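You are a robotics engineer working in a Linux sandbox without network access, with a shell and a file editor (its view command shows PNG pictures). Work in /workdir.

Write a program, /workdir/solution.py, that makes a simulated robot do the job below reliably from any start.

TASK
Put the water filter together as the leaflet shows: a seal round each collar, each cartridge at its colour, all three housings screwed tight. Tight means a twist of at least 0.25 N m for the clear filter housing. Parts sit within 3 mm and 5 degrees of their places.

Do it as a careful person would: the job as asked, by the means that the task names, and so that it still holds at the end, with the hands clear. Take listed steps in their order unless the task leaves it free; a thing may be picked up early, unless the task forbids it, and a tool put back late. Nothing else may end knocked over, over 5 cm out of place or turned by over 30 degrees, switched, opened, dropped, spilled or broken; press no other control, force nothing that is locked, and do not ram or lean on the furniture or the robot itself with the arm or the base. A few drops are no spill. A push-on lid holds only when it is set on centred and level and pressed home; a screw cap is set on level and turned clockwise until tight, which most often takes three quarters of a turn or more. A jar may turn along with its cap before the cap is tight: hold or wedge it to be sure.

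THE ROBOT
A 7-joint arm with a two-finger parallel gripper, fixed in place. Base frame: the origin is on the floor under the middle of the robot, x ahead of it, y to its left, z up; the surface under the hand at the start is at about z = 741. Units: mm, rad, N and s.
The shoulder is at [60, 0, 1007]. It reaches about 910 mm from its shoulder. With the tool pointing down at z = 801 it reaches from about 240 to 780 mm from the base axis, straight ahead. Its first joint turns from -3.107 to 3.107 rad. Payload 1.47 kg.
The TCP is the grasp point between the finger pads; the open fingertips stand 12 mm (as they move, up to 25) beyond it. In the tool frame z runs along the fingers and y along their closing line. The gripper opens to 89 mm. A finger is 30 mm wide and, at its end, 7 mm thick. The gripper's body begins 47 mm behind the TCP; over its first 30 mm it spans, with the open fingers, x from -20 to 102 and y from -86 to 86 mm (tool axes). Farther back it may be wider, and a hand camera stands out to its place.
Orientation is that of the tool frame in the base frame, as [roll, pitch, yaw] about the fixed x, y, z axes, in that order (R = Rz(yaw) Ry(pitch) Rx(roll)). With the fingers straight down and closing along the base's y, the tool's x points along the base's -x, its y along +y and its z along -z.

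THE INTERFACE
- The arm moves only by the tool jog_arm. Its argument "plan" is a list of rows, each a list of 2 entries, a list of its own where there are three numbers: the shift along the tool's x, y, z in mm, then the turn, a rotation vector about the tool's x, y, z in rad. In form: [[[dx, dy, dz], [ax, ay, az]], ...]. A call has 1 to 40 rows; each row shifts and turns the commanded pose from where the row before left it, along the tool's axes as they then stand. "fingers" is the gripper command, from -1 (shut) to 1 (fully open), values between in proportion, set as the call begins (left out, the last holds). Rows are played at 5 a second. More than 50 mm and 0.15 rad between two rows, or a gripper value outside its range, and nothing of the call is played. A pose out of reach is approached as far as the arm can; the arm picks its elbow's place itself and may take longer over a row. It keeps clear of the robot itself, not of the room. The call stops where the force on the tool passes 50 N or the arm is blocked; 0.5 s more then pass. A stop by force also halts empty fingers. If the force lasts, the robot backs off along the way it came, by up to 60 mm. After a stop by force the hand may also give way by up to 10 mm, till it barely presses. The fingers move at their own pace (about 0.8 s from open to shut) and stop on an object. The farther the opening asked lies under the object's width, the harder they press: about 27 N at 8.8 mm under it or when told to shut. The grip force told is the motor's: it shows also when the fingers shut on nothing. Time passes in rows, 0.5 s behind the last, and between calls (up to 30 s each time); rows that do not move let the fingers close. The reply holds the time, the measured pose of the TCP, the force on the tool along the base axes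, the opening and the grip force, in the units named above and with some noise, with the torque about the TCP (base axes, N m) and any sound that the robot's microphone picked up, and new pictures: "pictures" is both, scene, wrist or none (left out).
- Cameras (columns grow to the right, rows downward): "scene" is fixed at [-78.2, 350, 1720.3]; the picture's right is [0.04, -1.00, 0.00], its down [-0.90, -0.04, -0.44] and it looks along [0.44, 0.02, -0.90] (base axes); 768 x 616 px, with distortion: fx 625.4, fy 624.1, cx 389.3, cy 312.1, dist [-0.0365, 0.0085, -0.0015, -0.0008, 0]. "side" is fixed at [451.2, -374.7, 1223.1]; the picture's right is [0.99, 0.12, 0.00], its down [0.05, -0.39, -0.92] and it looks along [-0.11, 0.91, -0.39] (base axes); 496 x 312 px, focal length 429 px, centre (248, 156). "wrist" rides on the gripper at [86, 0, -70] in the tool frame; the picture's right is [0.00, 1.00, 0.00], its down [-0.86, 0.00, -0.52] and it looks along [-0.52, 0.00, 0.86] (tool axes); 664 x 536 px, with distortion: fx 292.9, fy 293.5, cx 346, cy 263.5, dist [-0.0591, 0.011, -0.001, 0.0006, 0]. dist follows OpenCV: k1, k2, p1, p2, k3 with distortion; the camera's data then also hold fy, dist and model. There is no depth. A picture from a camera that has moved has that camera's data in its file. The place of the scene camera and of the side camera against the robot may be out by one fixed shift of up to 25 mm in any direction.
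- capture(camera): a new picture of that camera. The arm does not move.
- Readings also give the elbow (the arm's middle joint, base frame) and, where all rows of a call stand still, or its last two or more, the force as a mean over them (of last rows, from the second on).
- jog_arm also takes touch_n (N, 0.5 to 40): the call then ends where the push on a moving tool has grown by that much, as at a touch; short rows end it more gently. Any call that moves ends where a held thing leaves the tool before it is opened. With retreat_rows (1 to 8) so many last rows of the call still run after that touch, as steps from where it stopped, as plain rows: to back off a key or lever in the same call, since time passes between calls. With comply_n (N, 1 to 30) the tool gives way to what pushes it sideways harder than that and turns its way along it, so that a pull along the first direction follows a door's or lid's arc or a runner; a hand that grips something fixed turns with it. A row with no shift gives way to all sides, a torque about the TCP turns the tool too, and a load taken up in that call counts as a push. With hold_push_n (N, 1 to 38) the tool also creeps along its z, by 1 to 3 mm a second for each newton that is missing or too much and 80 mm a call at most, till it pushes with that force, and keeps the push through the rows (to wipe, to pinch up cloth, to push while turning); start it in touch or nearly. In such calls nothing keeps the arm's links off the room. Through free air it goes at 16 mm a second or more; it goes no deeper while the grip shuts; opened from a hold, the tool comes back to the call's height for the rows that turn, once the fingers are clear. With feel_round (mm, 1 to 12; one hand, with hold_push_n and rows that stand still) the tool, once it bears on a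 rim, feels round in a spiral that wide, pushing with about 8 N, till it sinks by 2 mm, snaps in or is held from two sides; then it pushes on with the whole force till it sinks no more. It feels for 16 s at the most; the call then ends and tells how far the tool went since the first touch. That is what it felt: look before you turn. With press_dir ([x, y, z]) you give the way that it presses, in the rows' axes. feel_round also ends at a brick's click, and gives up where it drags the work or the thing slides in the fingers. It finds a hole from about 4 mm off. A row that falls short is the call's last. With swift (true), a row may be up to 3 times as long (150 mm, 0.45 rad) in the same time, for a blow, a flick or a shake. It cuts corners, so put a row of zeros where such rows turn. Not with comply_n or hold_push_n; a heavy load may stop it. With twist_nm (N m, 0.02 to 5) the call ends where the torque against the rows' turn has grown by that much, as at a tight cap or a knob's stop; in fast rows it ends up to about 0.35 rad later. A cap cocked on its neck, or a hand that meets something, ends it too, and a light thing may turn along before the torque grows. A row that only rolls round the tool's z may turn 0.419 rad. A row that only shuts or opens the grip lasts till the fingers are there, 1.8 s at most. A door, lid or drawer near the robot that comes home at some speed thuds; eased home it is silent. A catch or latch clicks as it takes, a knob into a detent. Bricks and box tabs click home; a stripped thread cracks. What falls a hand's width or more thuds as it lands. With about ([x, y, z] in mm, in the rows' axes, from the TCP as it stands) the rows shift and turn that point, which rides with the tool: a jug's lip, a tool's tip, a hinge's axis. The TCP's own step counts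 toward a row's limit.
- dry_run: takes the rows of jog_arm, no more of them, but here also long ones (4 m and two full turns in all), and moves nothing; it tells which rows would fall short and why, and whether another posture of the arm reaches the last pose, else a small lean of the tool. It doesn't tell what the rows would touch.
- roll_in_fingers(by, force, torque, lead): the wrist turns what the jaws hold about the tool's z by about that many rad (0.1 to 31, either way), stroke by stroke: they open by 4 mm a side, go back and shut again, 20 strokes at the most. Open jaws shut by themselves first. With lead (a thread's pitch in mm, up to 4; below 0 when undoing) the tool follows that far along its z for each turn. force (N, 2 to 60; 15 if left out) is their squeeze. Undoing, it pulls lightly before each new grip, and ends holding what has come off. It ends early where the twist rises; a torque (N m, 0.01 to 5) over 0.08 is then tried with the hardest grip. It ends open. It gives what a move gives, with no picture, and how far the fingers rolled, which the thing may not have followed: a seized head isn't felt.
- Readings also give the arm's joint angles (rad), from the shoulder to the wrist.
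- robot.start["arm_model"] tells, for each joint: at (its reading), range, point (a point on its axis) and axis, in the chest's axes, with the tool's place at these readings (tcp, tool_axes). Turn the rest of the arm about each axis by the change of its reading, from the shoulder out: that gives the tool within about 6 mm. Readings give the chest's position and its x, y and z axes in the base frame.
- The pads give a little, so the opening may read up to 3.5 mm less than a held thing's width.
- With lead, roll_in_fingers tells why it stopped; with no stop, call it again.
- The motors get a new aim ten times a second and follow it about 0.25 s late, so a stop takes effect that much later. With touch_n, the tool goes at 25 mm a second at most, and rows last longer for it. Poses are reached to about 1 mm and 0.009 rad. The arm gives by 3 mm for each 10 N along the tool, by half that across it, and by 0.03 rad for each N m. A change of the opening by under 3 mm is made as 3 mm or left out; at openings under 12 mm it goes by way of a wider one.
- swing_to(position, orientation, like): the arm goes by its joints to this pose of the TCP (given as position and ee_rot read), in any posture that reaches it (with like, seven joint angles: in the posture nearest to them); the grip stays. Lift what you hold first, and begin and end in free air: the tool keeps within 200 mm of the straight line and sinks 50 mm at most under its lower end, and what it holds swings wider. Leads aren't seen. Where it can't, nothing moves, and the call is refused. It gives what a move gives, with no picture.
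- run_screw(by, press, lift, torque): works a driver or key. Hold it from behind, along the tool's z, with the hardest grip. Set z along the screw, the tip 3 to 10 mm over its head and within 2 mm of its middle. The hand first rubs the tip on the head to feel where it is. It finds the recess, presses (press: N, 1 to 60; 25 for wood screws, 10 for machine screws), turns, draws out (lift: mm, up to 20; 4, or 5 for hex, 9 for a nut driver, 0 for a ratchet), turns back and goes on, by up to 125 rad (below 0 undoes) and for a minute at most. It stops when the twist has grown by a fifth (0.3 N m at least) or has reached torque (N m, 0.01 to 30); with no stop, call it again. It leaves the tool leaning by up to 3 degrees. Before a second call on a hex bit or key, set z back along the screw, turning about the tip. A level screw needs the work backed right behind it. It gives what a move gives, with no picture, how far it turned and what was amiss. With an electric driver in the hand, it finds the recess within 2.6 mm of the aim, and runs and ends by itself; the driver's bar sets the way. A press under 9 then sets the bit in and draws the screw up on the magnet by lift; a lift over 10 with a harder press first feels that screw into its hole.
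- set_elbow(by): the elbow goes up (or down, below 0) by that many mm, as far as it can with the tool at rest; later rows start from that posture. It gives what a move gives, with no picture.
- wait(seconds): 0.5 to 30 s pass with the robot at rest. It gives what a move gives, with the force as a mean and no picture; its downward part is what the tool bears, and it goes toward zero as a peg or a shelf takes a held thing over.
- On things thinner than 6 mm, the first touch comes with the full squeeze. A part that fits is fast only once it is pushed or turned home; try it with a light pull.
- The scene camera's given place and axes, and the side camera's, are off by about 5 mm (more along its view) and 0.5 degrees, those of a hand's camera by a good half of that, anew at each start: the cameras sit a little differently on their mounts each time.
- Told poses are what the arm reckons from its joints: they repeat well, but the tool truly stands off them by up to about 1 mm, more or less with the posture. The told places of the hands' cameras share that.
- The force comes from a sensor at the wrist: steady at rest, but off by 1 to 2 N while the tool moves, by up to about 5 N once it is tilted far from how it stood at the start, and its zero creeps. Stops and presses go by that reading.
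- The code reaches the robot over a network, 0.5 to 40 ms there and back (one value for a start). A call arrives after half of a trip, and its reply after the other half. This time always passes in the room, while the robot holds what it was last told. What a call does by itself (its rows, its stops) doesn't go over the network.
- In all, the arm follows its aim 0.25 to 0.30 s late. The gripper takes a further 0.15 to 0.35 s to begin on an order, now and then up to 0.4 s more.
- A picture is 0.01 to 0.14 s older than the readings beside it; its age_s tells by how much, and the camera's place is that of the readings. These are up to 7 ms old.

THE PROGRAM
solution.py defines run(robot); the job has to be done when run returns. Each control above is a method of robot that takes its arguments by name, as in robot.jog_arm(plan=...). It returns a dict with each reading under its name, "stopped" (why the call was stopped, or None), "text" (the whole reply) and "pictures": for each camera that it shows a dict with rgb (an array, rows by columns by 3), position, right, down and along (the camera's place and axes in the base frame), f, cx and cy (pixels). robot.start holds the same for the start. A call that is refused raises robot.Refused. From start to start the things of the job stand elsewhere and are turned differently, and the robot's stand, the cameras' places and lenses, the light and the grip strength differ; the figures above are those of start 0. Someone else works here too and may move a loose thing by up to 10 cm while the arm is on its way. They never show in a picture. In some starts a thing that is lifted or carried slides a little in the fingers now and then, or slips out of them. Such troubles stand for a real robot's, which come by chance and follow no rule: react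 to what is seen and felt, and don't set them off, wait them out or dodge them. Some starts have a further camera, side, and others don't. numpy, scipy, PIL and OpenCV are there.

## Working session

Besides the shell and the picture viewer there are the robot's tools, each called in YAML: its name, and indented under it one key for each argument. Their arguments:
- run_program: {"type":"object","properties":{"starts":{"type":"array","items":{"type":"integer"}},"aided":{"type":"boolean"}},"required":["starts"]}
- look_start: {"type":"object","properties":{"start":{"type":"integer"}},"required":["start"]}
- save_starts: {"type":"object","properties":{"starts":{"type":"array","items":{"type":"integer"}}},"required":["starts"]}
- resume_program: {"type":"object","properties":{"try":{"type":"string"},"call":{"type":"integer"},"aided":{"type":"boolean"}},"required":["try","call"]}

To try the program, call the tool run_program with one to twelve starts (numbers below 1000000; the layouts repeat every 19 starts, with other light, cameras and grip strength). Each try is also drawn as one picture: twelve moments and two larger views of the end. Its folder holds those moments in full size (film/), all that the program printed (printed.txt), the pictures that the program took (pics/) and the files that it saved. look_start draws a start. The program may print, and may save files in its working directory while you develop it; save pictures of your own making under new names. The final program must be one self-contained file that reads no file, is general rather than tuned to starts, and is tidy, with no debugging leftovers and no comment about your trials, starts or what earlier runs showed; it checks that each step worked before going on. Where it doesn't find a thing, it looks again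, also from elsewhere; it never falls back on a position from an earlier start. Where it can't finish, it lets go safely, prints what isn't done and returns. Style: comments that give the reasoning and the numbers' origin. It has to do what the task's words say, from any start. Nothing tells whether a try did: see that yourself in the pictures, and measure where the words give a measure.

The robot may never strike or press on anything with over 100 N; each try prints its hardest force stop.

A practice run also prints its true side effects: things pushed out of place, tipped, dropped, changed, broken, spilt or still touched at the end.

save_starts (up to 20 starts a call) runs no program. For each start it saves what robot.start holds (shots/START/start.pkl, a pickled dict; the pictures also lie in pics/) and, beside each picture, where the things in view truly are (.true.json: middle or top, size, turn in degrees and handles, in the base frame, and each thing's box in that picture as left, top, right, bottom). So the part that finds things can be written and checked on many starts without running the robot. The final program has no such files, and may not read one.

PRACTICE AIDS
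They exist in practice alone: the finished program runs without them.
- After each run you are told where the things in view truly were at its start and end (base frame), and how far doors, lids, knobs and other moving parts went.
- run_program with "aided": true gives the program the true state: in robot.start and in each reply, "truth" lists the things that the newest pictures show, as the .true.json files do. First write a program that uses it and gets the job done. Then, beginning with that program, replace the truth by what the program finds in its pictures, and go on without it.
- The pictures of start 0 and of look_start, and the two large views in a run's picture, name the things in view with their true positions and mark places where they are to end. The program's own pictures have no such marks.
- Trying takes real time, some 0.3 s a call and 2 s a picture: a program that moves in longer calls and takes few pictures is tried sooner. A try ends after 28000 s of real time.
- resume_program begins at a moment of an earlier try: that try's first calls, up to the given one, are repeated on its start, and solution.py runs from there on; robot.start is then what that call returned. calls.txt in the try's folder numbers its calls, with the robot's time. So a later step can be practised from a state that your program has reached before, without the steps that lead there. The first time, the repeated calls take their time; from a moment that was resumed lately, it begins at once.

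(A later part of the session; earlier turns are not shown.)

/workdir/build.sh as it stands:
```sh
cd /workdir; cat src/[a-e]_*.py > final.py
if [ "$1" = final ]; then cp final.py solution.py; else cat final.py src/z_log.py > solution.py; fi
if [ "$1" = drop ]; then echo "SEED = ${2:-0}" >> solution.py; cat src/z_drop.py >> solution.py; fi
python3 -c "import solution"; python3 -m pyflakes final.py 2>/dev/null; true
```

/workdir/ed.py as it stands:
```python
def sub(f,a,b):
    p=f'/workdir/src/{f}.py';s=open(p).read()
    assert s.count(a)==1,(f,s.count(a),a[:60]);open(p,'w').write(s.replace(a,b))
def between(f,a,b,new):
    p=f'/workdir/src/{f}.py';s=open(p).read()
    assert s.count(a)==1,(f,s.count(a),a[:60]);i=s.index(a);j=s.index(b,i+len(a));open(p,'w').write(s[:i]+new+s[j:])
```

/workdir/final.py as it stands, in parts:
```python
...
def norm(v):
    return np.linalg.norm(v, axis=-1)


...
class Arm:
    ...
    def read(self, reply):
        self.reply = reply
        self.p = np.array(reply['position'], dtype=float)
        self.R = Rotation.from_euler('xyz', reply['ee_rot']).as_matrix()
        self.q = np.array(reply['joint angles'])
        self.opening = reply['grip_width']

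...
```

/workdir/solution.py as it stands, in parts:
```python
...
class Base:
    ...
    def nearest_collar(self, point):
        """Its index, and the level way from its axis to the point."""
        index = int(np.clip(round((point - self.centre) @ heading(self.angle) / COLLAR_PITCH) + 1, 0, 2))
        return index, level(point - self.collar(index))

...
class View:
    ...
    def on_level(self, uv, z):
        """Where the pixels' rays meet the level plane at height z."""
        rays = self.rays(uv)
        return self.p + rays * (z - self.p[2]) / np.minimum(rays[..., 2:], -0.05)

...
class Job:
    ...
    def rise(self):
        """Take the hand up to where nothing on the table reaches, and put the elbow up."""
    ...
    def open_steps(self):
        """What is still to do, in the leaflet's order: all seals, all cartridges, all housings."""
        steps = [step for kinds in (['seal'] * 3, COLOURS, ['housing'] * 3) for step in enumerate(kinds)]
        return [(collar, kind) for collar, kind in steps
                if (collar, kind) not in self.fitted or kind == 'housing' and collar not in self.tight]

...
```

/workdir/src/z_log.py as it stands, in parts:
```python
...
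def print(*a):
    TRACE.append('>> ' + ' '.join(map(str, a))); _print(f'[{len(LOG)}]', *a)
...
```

```bash
cd /workdir && sed -n 420,900p src/e_job.py
```

```text
        spots, cost = spots[outside < 15], np.exp(outside[outside < 15] / 10)
        # At about 510 mm from the shoulder the tool can lean every way.
        remote = abs(norm(level(spots - arm.kinematics.shoulder)) - 510)
        cost += self.crowding(spots, held.radius) + norm(level(spots - arm.p)) / 200 + (remote / 80) ** 2
        if not upright:     # it is laid down because it could not be stood up from where it lay
            cost += sum(4 * np.exp(-norm(spots - centre) / 70) for centre in self.tried[-3:])
        best, angle = combinations(np.argsort(cost)[:50], turns(18))
        spots, cost = spots[best.astype(int)], cost[best.astype(int)]
        axis = arm.R @ held.axis
        R = rotation(UP, angle) @ shortest_turn(axis, UP if upright else unit(level(axis))) @ arm.R
        p = spots + UP * (held.length / 2 if upright else held.radius) - R @ held.centre
        if not upright:
            # Lying crosswise to the arm, it is easiest to take up again.
            cost += 5 * abs(dot(R @ held.axis, arm.outward(spots)))
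            for end in (-0.35, 0.35):
                cost += self.crowding(spots + end * held.length * R @ held.axis, held.radius) / 2
        opening = arm.opening + 18
        away = 20 * UP - 60 * R[:, :, 2]
        way = arm.go_best([(p + 40 * UP, R), (p + 5 * UP, R), (p + away, R)], cost, opening, self.things())
        if way is None:
            return False
        # A part that has slid in the fingers touches early; the slow move then finds the table again.
        arm.feel(p[way] + 12 * UP, step=3)
        if not arm.feel(p[way] - 20 * UP, force=3, step=1.5):
            raise Trouble(f'the {held.name} did not come to rest on the table')
        self.loose.append(held.moved(p[way], R[way]))
        arm.release(opening)
        arm.move(arm.aim[0] + away[way], step=10)
        return True

    def fetch(self, kind):
        """Get a cartridge into the hand by its top, or a housing by its hexagon.

        One that lies is first stood on the table. Where the arm has no grasp for that, the part is
        first laid in a better place.
        """
        for _ in range(6):
            part = self.find(kind, self.arm.kinematics.shoulder)     # the nearest clears the way to the rest
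            if part.lying:
                # A cartridge is the same at both ends, so either may become its top.
                upright = self.pick_lying(part, to_stand=True)
                if not upright and kind in COLOURS:
                    part.axis = -part.axis
                    upright = self.pick_lying(part, to_stand=True)
                held = upright or self.pick_lying(part, to_stand=False)
                if not held and self.push_clear(part):
                    continue
            elif kind in COLOURS:
                if self.pick_standing(part, lift=100):
                    return
                held = upright = False
            else:
                if self.grasp(part, *self.cap_grasps(part), np.zeros(6), CAP_OPENING, CAP_FLATS, 50, 30):
                    return
                held = upright = self.pick_standing(part, lift=50)
            if not held:
                raise Trouble(f'the {part.name} is out of reach')
            if not (self.set_down(upright) or part.lying and upright and self.set_down(False)):
                raise Trouble(f'there is no place to set the {part.name} down')
        raise Trouble(f'the {name_of(kind)} does not stay upright')

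    # Fitting ----------------------------------------------------------------------------------
    def upright_tool(self, angles):
        """The tool's axes with the held part upright, turned about the vertical by these angles."""
        return rotation(UP, angles) @ shortest_turn(self.arm.R @ self.arm.held.axis, UP) @ self.arm.R

    def carry_to_collar(self, stations, cost, opening, low=False):
        """Bring the held part over a collar by the best of the ways, and return that way's number.

        A low way keeps clear of the known things only, not of all that the map may hold.
        """
        way = self.arm.go_best(stations, cost, opening, self.things(self.clutter), passed=[] if low else [self.clutter])
        if way is None:
            raise Trouble('the collar is out of reach')
        self.look_past_part()
        return way

    def look_past_part(self):
        """See whether the held part has slid, and whether the base is still in its place."""
        arm, view = self.arm, self.picture()
        if self.base is not self.doubted and not base_in_place(view, self.base, self.fitted):
            self.doubted = self.base
            raise Trouble('the filter base is not seen where it was')
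        arm.held = spot_in_hand(view, arm.held.moved(*arm.pose), *arm.pose).seen_from(*arm.pose)

    def lower_onto(self, collar, start, seat, depth):
        """Lower the held part's foot on a collar's axis, slowly from one height to `depth` under another.

        If it catches above that seat, look again and try a little to the sides, first along the
        tool's x, where the fingers do not centre it.
        """
        arm = self.arm
        x, y, hover = unit(level(arm.R[:, 0])), unit(level(arm.R[:, 1])), arm.aim[0][2]
        for aside in (0 * x, 2.5 * x, -2.5 * x, 2.5 * y, -2.5 * y, 5 * x, -5 * x):
            target = self.base.collar(collar, start) + aside
            if not arm.feel(target - arm.R @ arm.held.foot, step=5):
                arm.trim(arm.held.foot, target)
                arm.feel(arm.aim[0] - (start - seat + depth) * UP, force=3.5, step=2)
            if arm.held.moved(*arm.pose).foot[2] < self.table.z + seat:
                return
            arm.move(level(arm.aim[0]) + hover * UP, step=8)
            self.look_past_part()
        raise Trouble(f'the {arm.held.name} does not go on')

    def fit_seal(self, collar):
        arm = self.arm
        seal = self.find('seal', self.base.collar(collar))
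        nearest, offset = self.base.nearest_collar(seal.centre)
        if norm(offset) < SEAL_RADIUS - 5:      # it has fallen over a spigot
            if (nearest, 'seal') not in self.fitted:
                return self.settle_seal(seal, nearest)
            self.inspect(nearest, 'seal')
            if (nearest, 'seal') not in self.fitted:
                raise Trouble(f'the seal on collar {nearest + 1} no longer sits right')
        self.pick_seal(seal)
        over = self.base.collar(collar, SPIGOT_TOP + 15)
        R = self.upright_tool(turns(36))
        p = over - R @ arm.held.centre
        # A seal that falls far may roll off like a hoop, so it is carried low. Within 200 mm of the
        # base there is no room for a dish in between; what the map holds there is the flat rest.
        self.carry_to_collar([(p + 20 * UP, R), (p, R)], np.zeros(36), 15, low=self.base.distance(seal.centre) < 200)
        if arm.held.moved(*arm.pose).tilt > np.radians(8):
            R = self.upright_tool(turns(36))
            arm.go_best([(over + 10 * UP - R @ arm.held.centre, R)], abs(wrap(turns(36))), 15, self.things(self.clutter))
        arm.trim(arm.held.centre, over)
        self.let_seal_go()

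    def let_seal_go(self):
        """Land the inner finger on the collar's rim. Let go there, the seal drops round the collar.

        The pinch can wedge it onto that finger, so the fingers are shut again to feel that it is gone.
        If it is not, it is drawn sideways against the spigot, 19.5 mm off, which levers it free.
        """
        arm = self.arm
        for aside in (0, 23, -25, 27):
            arm.feel(arm.aim[0] - 25 * UP, force=2, step=1.5)
            arm.release(15)
            p, R = arm.aim
            if aside:
                arm.move(p + 2 * UP)
                arm.feel(p + 2 * UP + aside * R[:, 0], force=3, step=2)
            arm.move(level(arm.aim[0]) + (p[2] + 18) * UP, step=10)
            arm.set_opening(0)
            if arm.opening < 2:
                return arm.move(p + 50 * UP, step=10)
            arm.move(p + 18 * UP)
        raise Trouble('the seal sticks to the finger')

    def settle_seal(self, seal, collar):
        """Bring down a seal that has caught on its collar.

        It leans, with its low side on the deck. Pushed up to the collar there, it clears the rim
        on the other side and drops. One that is stuck higher up is wiped down to the deck first.
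        """
        arm = self.arm
        if seal.centre[2] - SEAL_RADIUS * np.sin(seal.tilt) > self.table.z + DECK + 2 * SEAL_CORD:
            self.straddle(collar, bearing(seal.axis), 2 * COLLAR_RADIUS + 4, without=seal)
        else:
            offset = level(seal.centre - self.base.collar(collar))
            low_side = unit(offset + SEAL_RADIUS * level(seal.axis))
            # The pushing finger starts 4 mm outside the seal, the other 5 mm behind the collar.
            push = offset @ low_side + seal.radius * np.cos(seal.tilt) + 4 - (COLLAR_RADIUS + SEAL_CORD)
            side = self.straddle(collar, bearing(low_side), 2 * COLLAR_RADIUS + 9 + push, (push - 1) / 2, seal)
            arm.move(arm.aim[0] + 0.8 * UP)
            arm.feel(arm.aim[0] - (push + 2) * side, force=2.5, step=1)
            arm.move(arm.aim[0] + 1.5 * side)
        arm.move(arm.aim[0] + 50 * UP, step=10)
        self.inspect(collar, 'seal')

    def fit_cartridge(self, collar):
        arm = self.arm
        self.fetch(COLOURS[collar])
        opening = 2 * CARTRIDGE_RADIUS + 15
        R = self.upright_tool(turns(36))
        p = self.base.collar(collar, DECK) - R @ arm.held.foot
        self.carry_to_collar([(p + 75 * UP, R), (p, R), (p - 50 * R[:, :, 2], R)], np.zeros(36), opening)
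        arm.move(arm.aim[0], self.upright_tool(0.0))
        # It slides over the spigot without force; 7 mm under the collar's rim, it can only be inside.
        self.lower_onto(collar, SPIGOT_TOP + 10, COLLAR_TOP - 7, depth=18)
        arm.release(opening)
        arm.move(arm.aim[0] - 50 * arm.R[:, 2], step=10)

    def fit_housing(self, collar):
        if (collar, 'housing') in self.fitted:
            self.take_cap_again(collar)
        else:
            self.set_housing_on(collar)
        self.screw(collar)

    def set_housing_on(self, collar):
        arm = self.arm
        self.fetch('housing')
        # The mouth has to pass over the cartridge. If the arm does not reach that high so far out,
        # the housing goes on leaning towards the robot, for which its bore leaves 11 mm of play.
        top = DECK + CARTRIDGE_LENGTH
        angle, lean = combinations(turns(24), np.radians([0, 3, 6]))
        upright = self.upright_tool(angle)
        leaning = rotation(np.cross(arm.outward(self.base.collar(collar)), UP), lean) @ upright
        stations = [(self.base.collar(collar, height) - R @ arm.held.foot, R)
                    for height, R in [(top + 22, leaning), (SPIGOT_TOP + 5, upright)]]
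        R = upright[self.carry_to_collar(stations, 10 * lean, CAP_OPENING)]
        self.lower_onto(collar, top + 10, top - 10, depth=5)
        low = self.base.collar(collar, SPIGOT_TOP + 5)
        if arm.feel(low - R @ arm.held.foot, R, step=5):
            raise Trouble('the housing caught on the cartridge')
        arm.trim(arm.held.foot, low)
        if not arm.feel(arm.aim[0] - 28 * UP, force=5, step=1.5):
            raise Trouble('the housing did not meet the collar')
        self.fitted[collar, 'housing'] = arm.held.moved(*arm.pose)
        arm.held = None
        if arm.p[2] - self.table.z > THREAD_START + CAP_GRIP + 2.5:     # it has slid: take it lower
            arm.set_opening(CAP_OPENING)
            self.grip_cap(self.base.collar(collar, THREAD_START + CAP_GRIP))

    def take_cap_again(self, collar):
        housing = self.fitted[collar, 'housing']
        p, R = self.cap_grasps(housing)
        way = self.arm.go_best([(p + 40 * UP, R), (p, R)], np.zeros(6), CAP_OPENING, self.things(housing), [housing])
        if way is None:
            raise Trouble('the housing on the collar is out of reach')
        self.arm.set_opening(CAP_OPENING)
        self.grip_cap(p[way])

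    def grip_cap(self, p):
        """Go down over the hexagon of a housing that stands on its collar, and shut on it."""
        arm = self.arm
        arm.trim(np.zeros(3), level(p) + UP * arm.p[2])
        arm.feel(arm.aim[0] + UP * (p[2] - arm.p[2]), step=3)
        arm.set_opening(0)
        if abs(arm.opening - CAP_FLATS) > 6.5:
            raise Trouble('the fingers missed the hexagon')

    def screw(self, collar):
        """Turn the gripped housing clockwise, stroke by stroke, until the wrist feels it tight.

        The thread has a pitch of 3 mm, so it takes about 2.7 turns down to the seal. A stroke goes
        as far as the last joint does; a light push lets the hand follow the thread.
        """
        arm = self.arm
        step = 0.14
        for _ in range(8):
            rows = int(np.clip((arm.kinematics.high[6] - 0.3 - arm.q[6]) / step, 1, 40))
            stopped = arm.jog([[[0, 0, 0], [0, 0, step]]] * rows, hold_push_n=5, twist_nm=0.3)
            if stopped and arm.p[2] - self.table.z > THREAD_END + CAP_GRIP + 4.5:
                # Stiff while still so far over the seal, it is cocked: undo the stroke.
                rows = int(np.clip((arm.q[6] - arm.kinematics.low[6] - 0.3) / step, 1, 40))
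                arm.jog([[[0, 0, 0], [0, 0, -step]]] * rows, hold_push_n=2, twist_nm=0.8)
                raise Trouble('the housing jams on the thread')
            tight = stopped and self.tighten()
            on_corners = arm.opening > CAP_FLATS + 3.5
            arm.release(CAP_OPENING)
            arm.aim = arm.pose
            height = min(arm.p[2] - self.table.z, THREAD_START + 3 + CAP_GRIP)
            p, angle = self.base.collar(collar, height), bearing(arm.R[:, 0])
            if tight:
                self.tight.add(collar)
                return arm.move(p + 30 * UP, step=10)
            # Come back, clear of the shoulder, to another pair of the hexagon's flats.
            room = arm.q[6] - arm.kinematics.low[6] - 0.2
            back = room - (room + on_corners * np.pi / 6) % (np.pi / 3)
            if arm.play([(p + 8 * UP, pointing_down(angle + back * share)) for share in np.linspace(0, 1, 40)]):
                raise Trouble('the hand was stopped while it turned back')
            arm.aim = arm.pose      # the push had taken the commanded pose some millimetres deeper
            self.grip_cap(p)
        raise Trouble('the housing does not get tight')

    def tighten(self):
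        """Turn on in small steps until the twist, read at rest, shows the housing tight.

        The wrist gives 0.03 rad for each N m, so a step adds 0.2 N m at the most.
        """
        for _ in range(25):
            if (twist := self.arm.reply['torque'][2]) > TIGHT:
                print(f'The housing is tight at {twist:.2f} N m.')
                return True
            self.arm.jog([[[0, 0, 0], [0, 0, 0.006]], STILL])
        return False

    # The whole ---------------------------------------------------------------------------------
    def recover(self):
        """Get the hand empty and clear after a step that failed."""
        arm = self.arm
        arm.aim = arm.pose
        if arm.held:
            part = arm.held.moved(*arm.pose)
            collar, offset = self.base.nearest_collar(part.foot)
            # A housing that is already over its cartridge cannot fall: it is simply let go.
            if not (part.kind == 'housing' and norm(offset) < 8 and part.foot[2] < self.table.z + CARTRIDGE_LENGTH):
                with suppress(Trouble):
                    arm.move(arm.p + 20 * UP, step=10)
                    if self.set_down(upright=not part.lying):
                        return
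        with suppress(Trouble):
            if arm.held:
                arm.feel(level(arm.p) + UP * self.table.z, step=3)
        arm.release(min(FULL_OPENING, arm.opening + 16))
        with suppress(Trouble):
            if arm.p[2] < self.table.z + THREAD_START + CAP_GRIP + 30:
                arm.back_off(60)

    def open_steps(self):
        """What is still to do, in the leaflet's order: all seals, all cartridges, all housings."""
        steps = [step for kinds in (['seal'] * 3, COLOURS, ['housing'] * 3) for step in enumerate(kinds)]
        return [(collar, kind) for collar, kind in steps
                if (collar, kind) not in self.fitted or kind == 'housing' and collar not in self.tight]

    def attempt(self, collar, kind):
        """Try once to fit a part, and look at the result."""
        try:
            if abs(self.arm.q[2]) > 0.9:
                self.rise()
            {'seal': self.fit_seal, 'housing': self.fit_housing}.get(kind, self.fit_cartridge)(collar)
        except (Trouble, self.robot.Refused) as trouble:
            print(f'Collar {collar + 1}, {name_of(kind)}: {trouble}.')
            self.recover()
        with suppress(Trouble):
            part = self.inspect(collar, kind)
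            if (collar, kind) in self.fitted:
                self.doubted = None
            elif part:
                print(f'Collar {collar + 1}: the {part.name} does not sit right.')
                self.arm.lost = part

    def prepare(self):
        for _ in range(3):
            try:
                self.find_base()
                return self.survey()
            except Trouble as trouble:
                print(f'Looking again: {trouble}.')
                self.recover()
        raise Trouble('the filter base could not be located')

    def run(self):
        try:
            self.prepare()
            attempts = Counter()
            while self.open_steps() and attempts[self.open_steps()[0]] < 14:
                attempts[self.open_steps()[0]] += 1
                self.attempt(*self.open_steps()[0])
        except (Trouble, self.robot.Refused) as trouble:
            print(f'Giving up: {trouble}.')
            self.recover()
        with suppress(Trouble):
            self.rise()
        missing = [f'{name_of(kind)} on collar {collar + 1}' for collar, kind in self.open_steps()]
        print('Not done: ' + ', '.join(missing) + '.' if missing else 'The filter is put together and tight.')


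def run(robot):
    Job(robot).run()
```

```bash
cd /workdir && cat > slips.py <<'E'
import sys,re,glob,numpy as np
def P(l):
    m=re.search(r' p\[(.*?)\]',l); return m and np.array(m.group(1).split(),float)
for d in sorted(glob.glob('runs/*')):
    if not any(d.startswith('runs/'+r) for r in sys.argv[1:]): continue
    try: t=open(d+'/trace.txt').read().split('\n')
    except: continue
    for i,l in enumerate(t):
        if l.startswith('!!') and 'left the fingers' in l:
            j=i-1
            while P(t[j]) is None: j-=1
            k=j
            while k>0 and 'take<' not in t[k]: k-=1
            n=i
            while n<len(t) and 'take<' not in t[n]: n+=1
            nx=P(t[n]) if n<len(t) else None
            print(d[5:],l[9:22],t[j].split()[1][:50],'at',P(t[j]),'rise %.0f'%(P(t[j])[2]-P(t[k])[2]),'next',None if nx is None else round(np.linalg.norm((nx-P(t[j]))[:2])))
E
python3 slips.py 03 040 041 042 043 044 052 | cut -c1-170 | tail -70
```

```text
035_start25 black cartrid set_opening<_play2<travel<go_best<carry_to_collar at [647.7  52.4 891.5] rise 68 next 4
035_start25 housing left  set_opening<_play2<travel<go_best<set_down at [306.1 532.  871.2] rise 99 next 108
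035_start25 housing left  set_opening<_play2<travel<go_best<set_down at [348.7 638.8 910.6] rise 139 next 50
035_start28 white cartrid set_opening<_play2<travel<go_best<carry_to_collar at [ 530.3  259.2 1007.9] rise 184 next 59
035_start28 black cartrid set_opening<_play2<travel<go_best<carry_to_collar at [508.1 190.6 955.6] rise 132 next 0
035_start28 housing left  set_opening<_play2<travel<go_best<carry_to_collar at [ 582.4   12.6 1081.6] rise 196 next 1
035_start28 housing left  set_opening<_play2<travel<go_best<carry_to_collar at [381.2 455.7 974.3] rise 89 next 0
035_start33 white cartrid set_opening<_play2<travel<go_best<carry_to_collar at [ 532.2  183.8 1003. ] rise 183 next 3
035_start33 housing left  set_opening<_play2<travel<go_best<carry_to_collar at [ 380.7  362.4 1101.1] rise 219 next 236
035_start33 housing left  set_opening<_play2<travel<go_best<set_down at [234.8 462.9 867.4] rise 99 next 103
038_start39 seal left the set_opening<_play2<travel<go_best<carry_to_collar at [469.9  50.8 894.6] rise 110 next 87
038_start39 white cartrid set_opening<_play2<travel<go_best<carry_to_collar at [597.  137.7 945.3] rise 113 next 117
038_start39 white cartrid set_opening<_play2<travel<go_best<carry_to_collar at [412.8 420.1 944. ] rise 112 next None
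038_start41 orange cartri play<_play2<travel<go_best<carry_to_collar at [649.7 173.3 929.5] rise 112 next 80
038_start41 housing left  play<_play2<travel<go_best<set_down at [336.2 556.8 853.8] rise 86 next 58
038_start41 housing left  play<_play2<travel<go_best<set_down at [370.8 536.4 807.5] rise 40 next 16
038_start41 housing left  set_opening<_play2<travel<go_best<carry_to_collar at [ 341.8  419.7 1027.7] rise 146 next 119
038_start41 housing left  play<_play2<travel<go_best<carry_to_collar at [344.8 442.5 994.4] rise 113 next 6
038_start44 white cartrid set_opening<_play2<travel<go_best<carry_to_collar at [557.6 151.5 908.4] rise 91 next 70
038_start44 black cartrid set_opening<_play2<travel<go_best<carry_to_collar at [635.9  92.8 930.7] rise 113 next 100
038_start44 housing left  set_opening<_play2<travel<go_best<set_down at [286.2 495.9 868.3] rise 102 next 20
038_start46 seal left the set_opening<_play2<travel<go_best<carry_to_collar at [571.7 336.7 891.1] rise 111 next None
038_start49 seal left the set_opening<_play2<travel<go_best<carry_to_collar at [407.5 282.4 897.7] rise 115 next 8
038_start49 seal left the play<_play2<travel<go_best<carry_to_collar at [429.2 284.  940.5] rise 159 next 77
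038_start49 white cartrid set_opening<_play2<travel<go_best<carry_to_collar at [700.9 125.1 941.1] rise 112 next 68
038_start49 housing left  set_opening<_play2<travel<go_best<carry_to_collar at [ 566.9  247.7 1062.2] rise 170 next 304
038_start51 seal left the set_opening<_play2<travel<go_best<carry_to_collar at [463.4 368.4 890.8] rise 111 next 18
038_start51 white cartrid set_opening<_play2<travel<go_best<carry_to_collar at [537.4 263.3 941.4] rise 114 next 96
038_start51 black cartrid set_opening<_play2<travel<go_best<carry_to_collar at [684.3  90.4 895. ] rise 69 next 8
038_start51 housing left  set_opening<_play2<travel<go_best<carry_to_collar at [289.  404.8 963.2] rise 74 next 0
038_start51 housing left  play<_play2<move<lift<grasp at [417.5 542.6 915.3] rise 25 next 3
038_start54 seal left the play<_play2<travel<go_best<carry_to_collar at [354.7 431.3 882.9] rise 112 next 76
038_start56 seal left the set_opening<_play2<travel<go_best<carry_to_collar at [299.9 483.1 884.1] rise 110 next 150
041_start38 seal left the set_opening<_play2<travel<go_best<carry_to_collar at [229.2 376.7 900. ] rise 130 next 24
041_start38 white cartrid set_opening<_play2<travel<go_best<carry_to_collar at [520.9 290.5 886. ] rise 70 next 25
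041_start38 orange cartri set_opening<_play2<travel<go_best<carry_to_collar at [ 419.6  430.2 1030. ] rise 213 next None
041_start40 seal left the set_opening<_play2<travel<go_best<carry_to_collar at [328.  466.8 910.3] rise 128 next 125
041_start42 orange cartri set_opening<_play2<travel<go_best<carry_to_collar at [437.7 428.1 948. ] rise 130 next 373
041_start42 housing left  set_opening<_play2<travel<go_best<set_down at [180.1 490.4 965. ] rise 198 next 107
041_start42 housing left  set_opening<_play2<travel<go_best<carry_to_collar at [ 199.8  620.5 1021.9] rise 142 next None
041_start43 housing left  set_opening<_play2<travel<go_best<carry_to_collar at [133.2 529.3 959.9] rise 79 next 92
041_start43 housing left  play<_play2<travel<go_best<set_down at [211.5 578.9 993.1] rise 225 next 40
041_start45 seal left the set_opening<_play2<travel<go_best<carry_to_collar at [ 259.8 -297.8  858.8] rise 87 next 39
041_start45 orange cartri set_opening<_play2<travel<go_best<carry_to_collar at [ 518.7 -397.9  982.8] rise 163 next 234
041_start45 orange cartri set_opening<_play2<travel<go_best<carry_to_collar at [ 370.  -417.6  909.6] rise 91 next 76
041_start45 housing left  set_opening<_play2<travel<go_best<set_down at [ 341.5 -445.6  926.2] rise 158 next 5
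041_start47 seal left the set_opening<_play2<travel<go_best<carry_to_collar at [298.9 182.1 849.5] rise 65 next 87
041_start47 white cartrid set_opening<_play2<travel<go_best<carry_to_collar at [677.6 108.  993.4] rise 162 next None
041_start48 white cartrid set_opening<_play2<travel<go_best<carry_to_collar at [658.2 311.2 947.8] rise 113 next 102
041_start48 white cartrid set_opening<_play2<travel<go_best<set_down at [391.9 381.2 922. ] rise 140 next 49
041_start48 housing left  play<_play2<travel<go_best<set_down at [198.  476.8 944.1] rise 160 next 116
041_start48 housing left  set_opening<_play2<travel<go_best<carry_to_collar at [ 214.1  498.6 1066.7] rise 169 next 488
041_start50 seal left the set_opening<_play2<travel<go_best<carry_to_collar at [393.3 549.9 870.9] rise 97 next 281
041_start50 white cartrid set_opening<_play2<travel<go_best<carry_to_collar at [485.7 280.3 934.3] rise 113 next 191
041_start50 black cartrid set_opening<_play2<travel<go_best<carry_to_collar at [585.4 335.7 985.5] rise 163 next 115
041_start50 housing left  set_opening<_play2<travel<go_best<set_down at [176.5 569.4 885. ] rise 115 next 61
043_start102 white cartrid play<travel<go_best<carry_to_collar<fit_cartridge at [ 366.4 -359.6  946.5] rise 113 next 54
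043_start102 housing left  play<travel<go_best<set_down<fetch at [580.5 -15.  891.7] rise 108 next 50
043_start105 black cartrid play<travel<go_best<carry_to_collar<fit_cartridge at [536.4 320.6 936.9] rise 113 next 46
044_start108 seal left the play<move<lift<pick_seal<fit_seal at [462.7 188.2 793.6] rise 24 next 6
044_start111 white cartrid play<travel<go_best<carry_to_collar<fit_cartridge at [609.  334.1 929.7] rise 113 next 104
044_start111 white cartrid play<travel<go_best<set_down<fetch at [663.  239.8 901.6] rise 140 next 38
044_start111 orange cartri play<travel<go_best<carry_to_collar<fit_cartridge at [743.2 301.9 882.9] rise 67 next 14
044_start115 seal left the play<travel<go_best<carry_to_collar<fit_seal at [514.9 204.  912.2] rise 129 next 141
044_start116 seal left the play<travel<go_best<carry_to_collar<fit_seal at [365.  575.4 859.7] rise 81 next 256
044_start116 housing left  play<travel<go_best<carry_to_collar<set_housing_on at [ 208.7  545.6 1035.4] rise 147 next 29
052_start121 housing left  play<travel<go_best<set_down<fetch at [441.8  22.5 868.6] rise 99 next 67
052_start121 housing left  play<travel<go_best<carry_to_collar<set_housing_on at [ 315.3 -336.  1052. ] rise 169 next 43
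052_start123 housing left  play<travel<go_best<carry_to_collar<set_housing_on at [294.5 299.4 992.5] rise 107 next 155
052_start127 housing left  play<travel<go_best<set_down<fetch at [355.4 514.  845.9] rise 74 next 37
```

```bash
cd /workdir && grep -l "has been moved" runs/*/printed.txt runs/*/trace.txt 2>/dev/null | cut -d/ -f2 | sort -u | tr '\n' ' '; echo; for r in $(grep -l "has been moved" runs/0{3,4,5}*/trace.txt | head -5); do echo $r; grep -B8 "has been moved" $r | grep -v PIC | cut -c1-110 | head -9; done; cat t32.py
```

```text
020_start3 020_start6 023_start3 041_start38 041_start50 047_start20 051_start35 
runs/041_start38/trace.txt
262.7 play<_play2<feel<fit_seal<attempt n17 {'touch_n': 2} p[330.1 479.1 809.2] e[ 0.5 -0.   4.6] F[0.7, -0.5,
264.0 set_opening<release<fit_seal<attempt<_complete n2 {'fingers': -0.6629213483146068} p[330.1 479.2 809.4] 
265.5 play<_play2<move<fit_seal<attempt n5 {} p[330.2 478.8 859.1] e[ 0.1 -0.3 -0.1] F[0.5, 0.1, -0.3] T0.02 w
267.3 set_opening<view_of<stereo<inspect<_inspect n2 {'fingers': 1.0} p[330.3 479.2 859.2] e[0.2 0.1 0. ] F[0.
271.6 play<_play2<travel<go_best<view_of n19 {} p[271.7 444.2 947.6] e[-0.8 -0.  -0.4] F[0.3, -0.9, -1.0] T0.0
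273.3 play<_play2<travel<go_best<view_of n5 {} p[335.9 407.8 948.6] e[-1.1  0.6  0.6] F[-0.1, 0.4, 0.0] T0.03 
>> The filter base has been moved.
--
633.6 play<_play2<travel<go_best<view_of n4 {} p[ 319.8  424.8 1080.5] e[ 0.4 -0.9 -0.1] F[0.3, -1.5, -0.2] T0
runs/041_start50/trace.txt
443.6 play<_play2<feel<set_down<recover n22 {'touch_n': 3} p[283.2 500.9 774.6] e[-0.6  1.1 19.8] F[-0.4, -0.3
444.9 set_opening<release<set_down<recover<attempt n2 {'fingers': 0.24943820224719104} p[283.9 500.2 774.9] e[
447.1 play<_play2<move<set_down<recover n8 {} p[283.9 500.2 854.9] e[ 0.7 -0.6  0.3] F[0.0, -0.4, 0.0] T0.0 w5
448.6 set_opening<view_of<stereo<inspect<_inspect n2 {'fingers': 1.0} p[283.9 500.2 854.9] e[ 0.7 -0.6  0.3] F
454.0 play<_play2<travel<go_best<view_of n24 {} p[ 343.7  535.3 1049.5] e[ 1.   0.6 -0.2] F[0.0, -0.3, -0.4] T
455.7 play<_play2<travel<go_best<view_of n5 {} p[ 406.6  496.8 1050.1] e[0.4 0.9 0.4] F[-0.2, -0.4, -1.0] T0.0
>> The filter base has been moved.
runs/047_start20/trace.txt
>> Collar 1, seal: the seal left the fingers.
135.7 set_opening<release<recover<attempt<_complete n2 {'fingers': -0.6404494382022472} p[568.7 141.2 861.4] e
138.6 play<_play2<back_off<recover<attempt n12 {'touch_n': 10} p[568.3 141.2 921.8] e[-0.3 -0.1  0.5] F[-0.2, 
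140.4 set_opening<view_of<stereo<inspect<_inspect n2 {'fingers': 1.0} p[568.3 141.1 921.1] e[-0.3 -0.2 -0.2] F
144.6 play<_play2<travel<go_best<view_of n18 {} p[564.7 113.8 961.9] e[-0.4 -0.2  0.1] F[0.0, 0.1, 0.2] T-0.01
146.2 play<_play2<travel<go_best<view_of n5 {} p[544.6 185.1 962.2] e[ 1.  -0.1  0.4] F[0.1, -0.3, 0.2] T0.0 w
>> The filter base has been moved.
--
STATE 9
runs/051_start35/trace.txt
>> Collar 3, seal: the seal left the fingers.
836.2 set_opening<release<recover<attempt<_complete n2 {'fingers': -0.6404494382022472} p[532.8 400.8 853. ] e
839.3 play<_play2<back_off<recover<attempt n12 {'touch_n': 10} p[533.  400.7 913.3] e[0.1 0.  0.4] F[-0.6, 0.1
841.0 set_opening<view_of<stereo<inspect<_inspect n2 {'fingers': 1.0} p[533.  400.7 913.2] e[0.1 0.  0.3] F[-0
843.7 play<_play2<travel<go_best<view_of n10 {} p[551.8 388.6 952.7] e[0.5 0.5 0.2] F[0.4, 0.1, 0.1] T0.0 w88.
845.9 play<_play2<travel<go_best<view_of n4 {} p[503.  442.5 952.6] e[ 1.1 -1.1  0.1] F[-1.3, -0.2, 0.5] T0.01
>> The filter base has been moved.
--
>> Collar 3, seal: the seal left the fingers.
from dev import *
import re
def carries(run):
    t=open(f'runs/{run}/trace.txt').read().split('\n'); L=pickle.load(open(f'runs/{run}/log.pkl','rb'))
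    st=None;lift=None
    for l in t:
        if l.startswith('STATE'): st=int(l.split()[1])
        if 'move<lift' in l: lift=l
        if l.startswith('PIC') and "'look_past_part', 'carry_to_collar'" in l:
            e=L[int(l.split()[1])]; j=job(run,st); a=j.arm
            q=np.array(re.search(r' q\[(.*?)\]',lift).group(1).split(),float); p=np.array(re.search(r' p\[(.*?)\]',lift).group(1).split(),float)
            R=L[int(l.split()[1])-1]['pose'][1]
            if e['held'][0]=='seal' and run<'047': p=p+21*UP
            for _ in range(8): q=a.kinematics.step(q[None],p,R)[0][0]
            a.p,a.R,a.q=p,R,q; a.aim=a.pose; a.robot.cmd=a.aim; a.opening=e['opening']; a.held=Part(*e['held']); a.least_width=0
            j.loose=[Part(**d) for d in e['loose']]; j.clutter.clear(a.held.moved(p-25*UP,R))
            yield j,j.open_steps()[0]
class Done(Exception): pass
def stop(*a,**k): raise Done
if __name__=='__main__':
  for run in sys.argv[1:]:
    out=[]
    for j,(c,kind) in carries(run):
        P=[];pl=j.arm.play
        def play(poses,**o): P.extend(poses); return pl(poses,**o)
        j.arm.play=play; j.look_past_part=stop; j.pick_seal=j.fetch=lambda *a:None; j.find=lambda *a:j.arm.held.moved(j.arm.p-25*UP,j.arm.R)
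        try: {'seal':j.fit_seal,'housing':j.set_housing_on}.get(kind,j.fit_cartridge)(c)
        except Done: pass
        except Trouble as t: out.append(f'{kind[0]}:{t}');continue
        low=[j.arm.held.moved(*x).foot[2]-j.table.z for x in P]
        out.append(f'{kind[0]}:{max(low):.0f}/{len(P)}')
    print(run,*out)
```

```bash
cd /workdir && bash build.sh final && wc -l solution.py && awk 'length>125{print FILENAME": "FNR": "length}' solution.py; grep -n -i -E "truth|open\(|pickle|debug|trial|earlier run|start [0-9]|TODO|imwrite|sleep" solution.py; python3 - <<'E'
import ast,re
s=open('solution.py').read(); t=ast.parse(s)
names=[n.name for n in ast.walk(t) if isinstance(n,(ast.FunctionDef,ast.ClassDef))]
names+=[x.id for n in t.body if isinstance(n,ast.Assign) for tg in n.targets for x in ast.walk(tg) if isinstance(x,ast.Name)]
names+=[a.asname or a.name for n in t.body if isinstance(n,(ast.Import,ast.ImportFrom)) for a in n.names]
print([n for n in set(names) if len(re.findall(r'\b'+n+r'\b',s))<2])
for f in ast.walk(t):
    if isinstance(f,ast.FunctionDef):
        st={x.id for x in ast.walk(f) if isinstance(x,ast.Name) and isinstance(x.ctx,ast.Store)}|{a.arg for a in f.args.args}
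        ld={x.id for x in ast.walk(f) if isinstance(x,ast.Name) and isinstance(x.ctx,ast.Load)}
        u=st-ld-{'_','self'}
        if u: print(f.name,u)
E
cat src/c_view.py | head -420
```

```text
2000 solution.py
solution.py: 1330: 127
['on_level']
recover {'collar'}
# ---------------------------------------------------------------------------------------------
# Pictures
# ---------------------------------------------------------------------------------------------
def sample(image, uv):
    """The image's values at any array of pixel positions."""
    flat = uv.reshape(-1, 2).astype(np.float32)
    rows = np.resize(flat, (len(flat) // 1000 + 1, 1000, 2))    # remap wants a picture-like map
    values = cv2.remap(image, rows, None, cv2.INTER_LINEAR, borderMode=cv2.BORDER_REPLICATE)
    return values.reshape(-1, *image.shape[2:])[:len(flat)].reshape(*uv.shape[:-1], *image.shape[2:])


def plane_grid(centre, half, step):
    """A square of points on the level plane through a centre."""
    x, y = np.meshgrid(*[np.arange(-half, half + step / 2, step)] * 2)
    return centre + np.dstack([x, y, np.zeros_like(x)])


class View:
    """A picture of the hand camera with its geometry."""

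    def __init__(self, picture, mount, white, base=None, holding=False):
        self.rgb = cv2.GaussianBlur((picture['rgb'] / white).astype(np.float32), (0, 0), 0.6)
        red, green, blue = np.moveaxis(self.rgb, 2, 0)
        self.grey = self.rgb.mean(axis=2)
        self.bright = np.percentile(self.grey[:len(self.grey) // 2], 80)    # about that of the table
        # These three hardly change with the light. The added grey keeps the grain of dark places down.
        self.shade = np.log(self.grey + 10)
        self.blueness = (blue - red) / (self.grey + 30)
        self.redness = (red - 2 * green + blue) / (self.grey + 30)     # about nil for wood
        # The light and the dark side of each edge, faint ones counting as much as strong ones.
        self.relief = np.clip(self.shade - cv2.GaussianBlur(self.shade, (0, 0), 8), -0.06, 0.06)
        self.told_p = np.array(picture['position'], dtype=float)
        self.told_R = np.column_stack([picture['right'], picture['down'], picture['along']])
        self.focal = np.array([picture['f'], picture.get('fy', picture['f'])])
        self.middle = np.array([picture['cx'], picture['cy']])
        self.dist = np.array(picture.get('dist', np.zeros(5)), dtype=float)
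        # The open fingers reach up to 0.16 focal lengths under the picture's centre, the gripper's
        # body to 0.66. A held part is seen between the fingers.
        self.last_row = self.middle[1] + (0.66 if holding else 0.16) * self.focal[1]
        self.base = base
        self.set_mount(mount)

    def set_mount(self, mount):
        """Correct the told place by how the camera truly sits: shift and turn in its own axes."""
        self.p = self.told_p + self.told_R @ mount[:3]
        self.R = self.told_R @ rotation(mount[3:])

    def project(self, points):
        local = (points - self.p) @ self.R
        depth = np.maximum(local[..., 2], 1.0)
        x, y = local[..., 0] / depth, local[..., 1] / depth
        k1, k2, p1, p2, k3 = self.dist
        r2 = np.minimum(x * x + y * y, 4.0)
        radial = 1 + r2 * (k1 + r2 * (k2 + r2 * k3))
        return np.stack([x * radial + 2 * p1 * x * y + p2 * (r2 + 2 * x * x),
                         y * radial + 2 * p2 * x * y + p1 * (r2 + 2 * y * y)], axis=-1) * self.focal + self.middle

    def rays(self, uv):
        flat = cv2.undistortPoints(((uv - self.middle) / self.focal).reshape(-1, 1, 2), np.eye(3), self.dist)
        return unit(np.column_stack([flat[:, 0], np.ones(len(flat))]) @ self.R.T).reshape(*uv.shape[:-1], 3)

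    def on_level(self, uv, z):
        """Where the pixels' rays meet the level plane at height z."""
        rays = self.rays(uv)
        return self.p + rays * (z - self.p[2]) / np.minimum(rays[..., 2:], -0.05)

    def shows(self, points, border=4):
        """Whether points lie in the part of the picture that the hand leaves free."""
        u, v = np.moveaxis(self.project(points), -1, 0)
        return (u > border) & (u < self.grey.shape[1] - border) & (v > border) & (v < self.last_row - border)


# ---------------------------------------------------------------------------------------------
# Finding the filter base, and calibrating the camera on it
# ---------------------------------------------------------------------------------------------
def ring_kernel(step, *bands):
    """A filter made of rings (inner radius, outer radius, weight), each averaged over its area."""
    half = np.ceil(max(outer for _, outer, _ in bands) / step) * step
    radius = norm(plane_grid(np.zeros(3), half, step))
    masks = [((radius >= inner) & (radius < outer), weight) for inner, outer, weight in bands]
    return sum(mask * weight / mask.sum() for mask, weight in masks)


def peaks(response, least, count, apart):
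    """The highest local maxima of a map that are over `least`, as index pairs."""
    tops = (response > least) & (response >= cv2.dilate(response, np.ones((2 * apart + 1,) * 2)))
    return sorted(map(tuple, np.argwhere(tops)), key=lambda peak: -response[peak])[:count]


def filtered(views, channel, grid, kernel):
    """A filter's response on a level plane: the least of the views, so only what is at that height counts."""
    return np.min([cv2.filter2D(sample(getattr(view, channel), view.project(grid)), -1, kernel) * view.shows(grid)
                   for view in views], axis=0)


def seen_at(views, channel, points):
    """The median of a channel over some points."""
    return np.median(np.concatenate([sample(getattr(view, channel), view.project(points)) for view in views]), axis=0)


def spot_base(views, middle):
    """The filter base by its three collars: grey wells in a white deck, evenly spaced on a line."""
    grid = plane_grid(middle + UP * (DECK + COLLAR_TOP) / 2, 400, 2)
    response = filtered(views, 'shade', grid, ring_kernel(2, (9, 19, -1), (27, 36, 1)))
    wells = [(grid[peak], response[peak]) for peak in peaks(response, 0.12, 30, 8)]
    rows = [(min(a[1], b[1], c[1]), Base(level(b[0]) + UP * middle[2], bearing(c[0] - a[0])))
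            for a, b, c in product(wells, repeat=3)
            if abs(norm(c[0] - a[0]) - 2 * COLLAR_PITCH) < 12 and norm(a[0] + c[0] - 2 * b[0]) < 10]

    def deck_shade(base, stretch):
        x, y = combinations(stretch, [-40, -25, -10, 42])
        return seen_at(views, 'shade', base.centre + np.column_stack([x, y, np.full_like(x, DECK)]) @ base.axes.T)

    if not rows:
        raise Trouble('the filter base is not in view')
    # Each row is there both ways round. Only at the tap's end does the deck go on beyond 140 mm.
    return max(rows, key=lambda row: row[0] + 2 * deck_shade(row[1], [-120, -42, 42, 120])
               + deck_shade(row[1], [146, 151, 156]))[1]


def white_of(views, base):
    """The camera's colour cast, from the white deck."""
    x, y = combinations([-122, -42, 42, 125], [-15, 0, 15, 40])
    colour = seen_at(views, 'rgb', base.centre + np.column_stack([x, y, np.full_like(x, DECK)]) @ base.axes.T)
    return colour / colour.mean()


def spigot_pixel(view, guess, reach):
    """The middle of a spigot's dark bore (3.75 mm radius, in a bright rim to 5.5 mm), or None."""
    if not view.shows(guess, 8):
        return None
    grid = plane_grid(guess, reach + 6, 0.25)
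    patch = sample(view.grey, view.project(grid))
    response = cv2.filter2D(patch, -1, ring_kernel(0.25, (0, 3.3, -1), (4.2, 5.5, 1)))
    response[norm(grid - guess) > reach] = 0
    peak = np.unravel_index(response.argmax(), response.shape)
    # From over 260 mm, the bore is under 9 pixels wide, and a soft lens takes much of its contrast.
    if response[peak] < 0.25 * min(1, 260 / norm(guess - view.p)) ** 2 * np.percentile(patch, 95):
        return None
    weight = np.maximum(response - 0.8 * response[peak], 0) * (norm(grid - grid[peak]) < 3)
    return view.project(np.tensordot(weight, grid, 2) / weight.sum())


def calibrate(views, base, mount, reach, table_z=None):
    """Fit the camera's mount and the base's pose to the spigots in views from all round.

    Each spigot is looked for within `reach` of where it should be.
    """
    seen = [(view, index, spigot_pixel(view, base.collar(index, SPIGOT_TOP), reach))
            for view in views for index in range(3)]
    seen = [sighting for sighting in seen if sighting[2] is not None]
    if len(seen) < 5:
        raise Trouble('the spigots of the filter base are not to be seen')

    def misfit(x):
        for view in views:
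            view.set_mount(x[4:])
        errors = [view.project(Base(x[:3], x[3]).collar(index, SPIGOT_TOP)) - uv for view, index, uv in seen]
        # A bore is found to half a pixel; the mount is told to about 3 mm and 0.3 degrees.
        height = 0 if table_z is None else (x[2] - table_z) / 0.2
        return np.r_[np.ravel(errors) / 0.5, height, x[4:7] / 3, x[7:] / np.radians(0.3)]

    x = least_squares(misfit, np.r_[base.centre, base.angle, mount], loss='soft_l1', x_scale='jac').x
    if np.median(abs(misfit(x)[:-7])) > 2:
        raise Trouble('the spigots do not fit the filter base')
    return Base(x[:3], x[3]), x[4:]


def spot_leaflet(views, table_z):
    """The leaflet, as the leaning plane in which the print seen in several views lies; or None."""
    sift, points = cv2.SIFT_create(), [np.zeros((0, 3))]
    features = [(view, *sift.detectAndCompute(np.clip(view.grey, 0, 255).astype(np.uint8), None)) for view in views]
    for index, (view_a, keys_a, codes_a) in enumerate(features):
        for view_b, keys_b, codes_b in features[:index]:
            matches = cv2.BFMatcher(crossCheck=True).match(codes_a, codes_b)
            a = view_a.rays(np.array([keys_a[match.queryIdx].pt for match in matches]))
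            b = view_b.rays(np.array([keys_b[match.trainIdx].pt for match in matches]))
            normal, between = np.cross(a, b), view_b.p - view_a.p
            depth = dot(np.cross(between, b), normal) / np.maximum(dot(normal, normal), 1e-9)
            good = (abs(unit(normal) @ between) < 3) & (norm(normal) > 0.15) & (depth > 100) & (depth < 800)
            points.append((view_a.p + a * depth[:, None])[good])
    points = np.vstack(points) - UP * table_z
    points = points[(points[:, 2] > 20) & (points[:, 2] < LEAFLET_TOP)]
    if len(points) < 15:
        return None
    # Slid down the slope to the table, the leaflet's points all come to lie on its front edge.
    angles = turns(180)
    fronts = heading(angles) @ points.T - points[:, 2] * np.tan(LEAFLET_LEAN)
    votes = np.array([(abs(front[:, None] - front) < 6).sum(axis=1) for front in fronts])
    best, seed = np.unravel_index(votes.argmax(), votes.shape)
    on_sheet = points[abs(fronts[best] - fronts[best, seed]) < 6]
    if len(on_sheet) < 15 or np.ptp(on_sheet[:, 2]) < 80:
        return None
    sideways = heading(angles[best] + np.pi / 2)
    foot = fronts[best][abs(fronts[best] - fronts[best, seed]) < 6].mean() * heading(angles[best]) + UP * table_z
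    # Its middle is where there is a long edge half its width to either side.
    middles = np.mean(np.percentile(on_sheet @ sideways, [2, 98])) + np.arange(-65, 66)
    slope = np.arange(20, 180, 4)[:, None] * (UP + np.tan(LEAFLET_LEAN) * heading(angles[best]))
    merit = np.zeros(len(middles))
    for view, side in product(views, [-0.5, 0.5]):
        edges = foot + (middles + side * LEAFLET_WIDTH)[:, None, None] * sideways + slope
        step = sample(view.rgb, view.project(edges + 2 * sideways)) - sample(view.rgb, view.project(edges - 2 * sideways))
        merit += np.sum(np.sqrt(norm(step)) * view.shows(edges), axis=1)
    return Leaflet(foot + middles[merit.argmax()] * sideways, angles[best])
```

```bash
cd /workdir && sed -n 1330p solution.py && grep -l on_level *.py src/*.py | tr '\n' ' '; python3 - <<'E'
from ed import sub
sub('c_view','''    def on_level(self, uv, z):
        """Where the pixels' rays meet the level plane at height z."""
        rays = self.rays(uv)
        return self.p + rays * (z - self.p[2]) / np.minimum(rays[..., 2:], -0.05)

''','')
sub('e_job','''            collar, offset = self.base.nearest_collar(part.foot)
''','''            _, offset = self.base.nearest_collar(part.foot)
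''')
sub('e_job','''        self.bad_grasps = []    # poses that did not work, so that the next try is another
''','''        self.bad_grasps = []    # poses that did not work, so that the next try is another
        self.vain_searches = 0  # how many searches of the whole table in a row found nothing
''')
sub('e_job','''                        self.tried.append(part.centre)
                        return part
                    place = part.centre     # it is near the pictures' edge: look straight at it
''','''                        self.tried.append(part.centre)
                        self.vain_searches = 0
                        return part
                    place = part.centre     # it is near the pictures' edge: look straight at it
        self.vain_searches += 1
''')
sub('e_job','''            while self.open_steps() and attempts[self.open_steps()[0]] < 14:
''','''            # A part that has slipped may take several tries; one that is nowhere on the table is gone.
            while self.open_steps() and attempts[self.open_steps()[0]] < 14 and self.vain_searches < 4:
''')
sub('e_job','''        with suppress(Trouble):
            self.rise()
        missing''','''        with suppress(Trouble, self.robot.Refused):
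            self.rise()
        missing''')
sub('e_job','''        for spin, distance, aside in [(1.5, 300, 0.0), (0.7, 200, 0.3), (-0.7, 200, -0.3), (-1.5, 300, 0.0), (-2.5, 220, 0.0)]:
''','''        for spin, distance, aside in [(1.5, 300, 0.0), (0.7, 200, 0.3), (-0.7, 200, -0.3),
                                      (-1.5, 300, 0.0), (-2.5, 220, 0.0)]:
''')
E
bash build.sh final; diff -r src src_bak8 | grep -c '^[<>]'; awk 'length>121{print FNR": "length}' solution.py | tr '\n' ' '; cat src/d_parts.py | grep -n "#\|\"\"\"" | cut -c1-150
```

```text
        for spin, distance, aside in [(1.5, 300, 0.0), (0.7, 200, 0.3), (-0.7, 200, -0.3), (-1.5, 300, 0.0), (-2.5, 220, 0.0)]:
final.py solution.py t16.py t18.py t19.py t2.py t22.py t23.py t25.py t28.py t3.py src/c_view.py 18
783: 122 834: 124 1152: 125 1168: 123 1205: 125 1422: 122 1:# ---------------------------------------------------------------------------------------------
2:# Finding the parts: colour filters propose a pose, and the part's outline is fitted to the edges
3:# ---------------------------------------------------------------------------------------------
5:    """Points and directions along the outline of a prism round the part's axis, seen from `eye`.
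8:    """
34:    """Whether a disc hides points from the eye."""
40:    """Points and directions along those lines of a part that the view should show."""
52:        shoulder = half - CAP_HEIGHT    # it is rounded off over 4 mm
67:    """A step in colour, as a multiple of what grain gives at this brightness.
70:    """
76:    """For points on the outline: their normals in the picture, how far along these an edge lies,
80:    """
106:    """Move a part so that its outline lies on the edges in the views, and score the result.
109:    """
136:    """The share of the outline that has an edge on it, in the view that bears it out least."""
139:        near = max(1.0, view.focal[0] / norm(part.centre - view.p))   # a pixel, or a millimetre
146:    """The share of the outline of a housing's cap that has blue inside it and none outside."""
156:    """Fit a seal to several views. If that leaves much of its line unexplained, it may lean any way."""
169:    """Fit a part that rests on something. Its height and tilt are only told by two views."""
179:        # Most often it lies flat, so the pictures have to speak clearly for anything else.
183:        if max(part.top[2], part.foot[2]) < flat + REST_TOP - 3:    # there is nothing so low to prop it
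185:    if part.kind == 'housing':      # in some light, half the outline of its clear body does not show
191:    """Which cartridge this is, by the colour of its upper face; None if it is none of them."""
197:    if blue < 0.42 * red and blue < 0.7 * green:    # the wooden rest has half as much blue as red
207:    """How much darker a standing cartridge's bore is than its face; a bare collar's well is not."""
213:    """A filter for a bar that is turned by an angle, against the band round it."""
229:    """A red patch, and the lean at which a ring there is reddest. A fallen seal may stand against something."""
244:    """The dark bore in the top face."""
269:    """How much bluer a lying housing's body is than the table beside it.
272:    """
280:    """The blue cap, and for a lying housing the direction in which its bluish body goes."""
290:        # The side of the cap that is turned to the camera draws the peak along the axis.
298:    """The parts on the table round a point of it. One of the wanted kind may also have fallen."""
326:    """A part that is at or somewhat above its seat, as it is seen; None if it is not there."""
344:    """Whether a view shows a bare spigot, or a part on a collar, where it should be."""
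356:    """Where the filter base stands if its deck is no longer where it was; None if it still is."""
374:    """The held part as it is seen, given where the grasp put it and the tool's pose.
378:    """
387:    if part.kind == 'seal':     # it is pinched in one place only, and can go much farther
397:    """A map of where the table is bare. What is neither bare nor a known part may be anything."""
400:    HEIGHT = 85.0           # taken for all such things: that of a dish with a lid
408:        """Bare table shows no edges. What a part hides stays on the map as it was."""
425:        """Where a cartridge or housing rests, nothing else can be."""
435:        """Never under 2 mm: the planner shuns such places, but goes there if it has to."""
```

```bash
cd /workdir && python3 - <<'E'
import glob
for f in sorted(glob.glob('runs/0[3-5]*/trace.txt')):
    n=0;out=[]
    for l in open(f):
        if l.startswith('!!') and 'no loose' in l: n+=1
        elif 'take<' in l:
            if n: out.append(n)
            n=0
    if out: print(f,out)
E
sed -n '783p;834p;1152p;1168p;1205p;1422p' solution.py
```

```text
runs/038_start56/trace.txt [1]
runs/041_start38/trace.txt [1]
        step = sample(view.rgb, view.project(edges + 2 * sideways)) - sample(view.rgb, view.project(edges - 2 * sideways))
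        sides = [(x, y, 0, 1, 0, 0) for x in np.linspace(*DECK_ENDS, 20)[1:-1] for y in (-DECK_HALF_WIDTH, DECK_HALF_WIDTH)]
            others = [fit_deck(grid[peak] - heading(angle) * np.mean(DECK_ENDS), angle) for peak in peaks(response, 0, 2, 4)]
                   for slide, aside, swing in product(range(0, 16 if part.kind not in COLOURS else 36, 5), asides, swings)]
            strength = np.hypot(*[edge_strength(2 * step, colour.mean(axis=2)) for step in np.gradient(colour, axis=(0, 1))])
            return norm(level(part.centre - near)) + 300 * part.lying + 60 * tries - 2000 * on_base - 900 * (part is lost)
```

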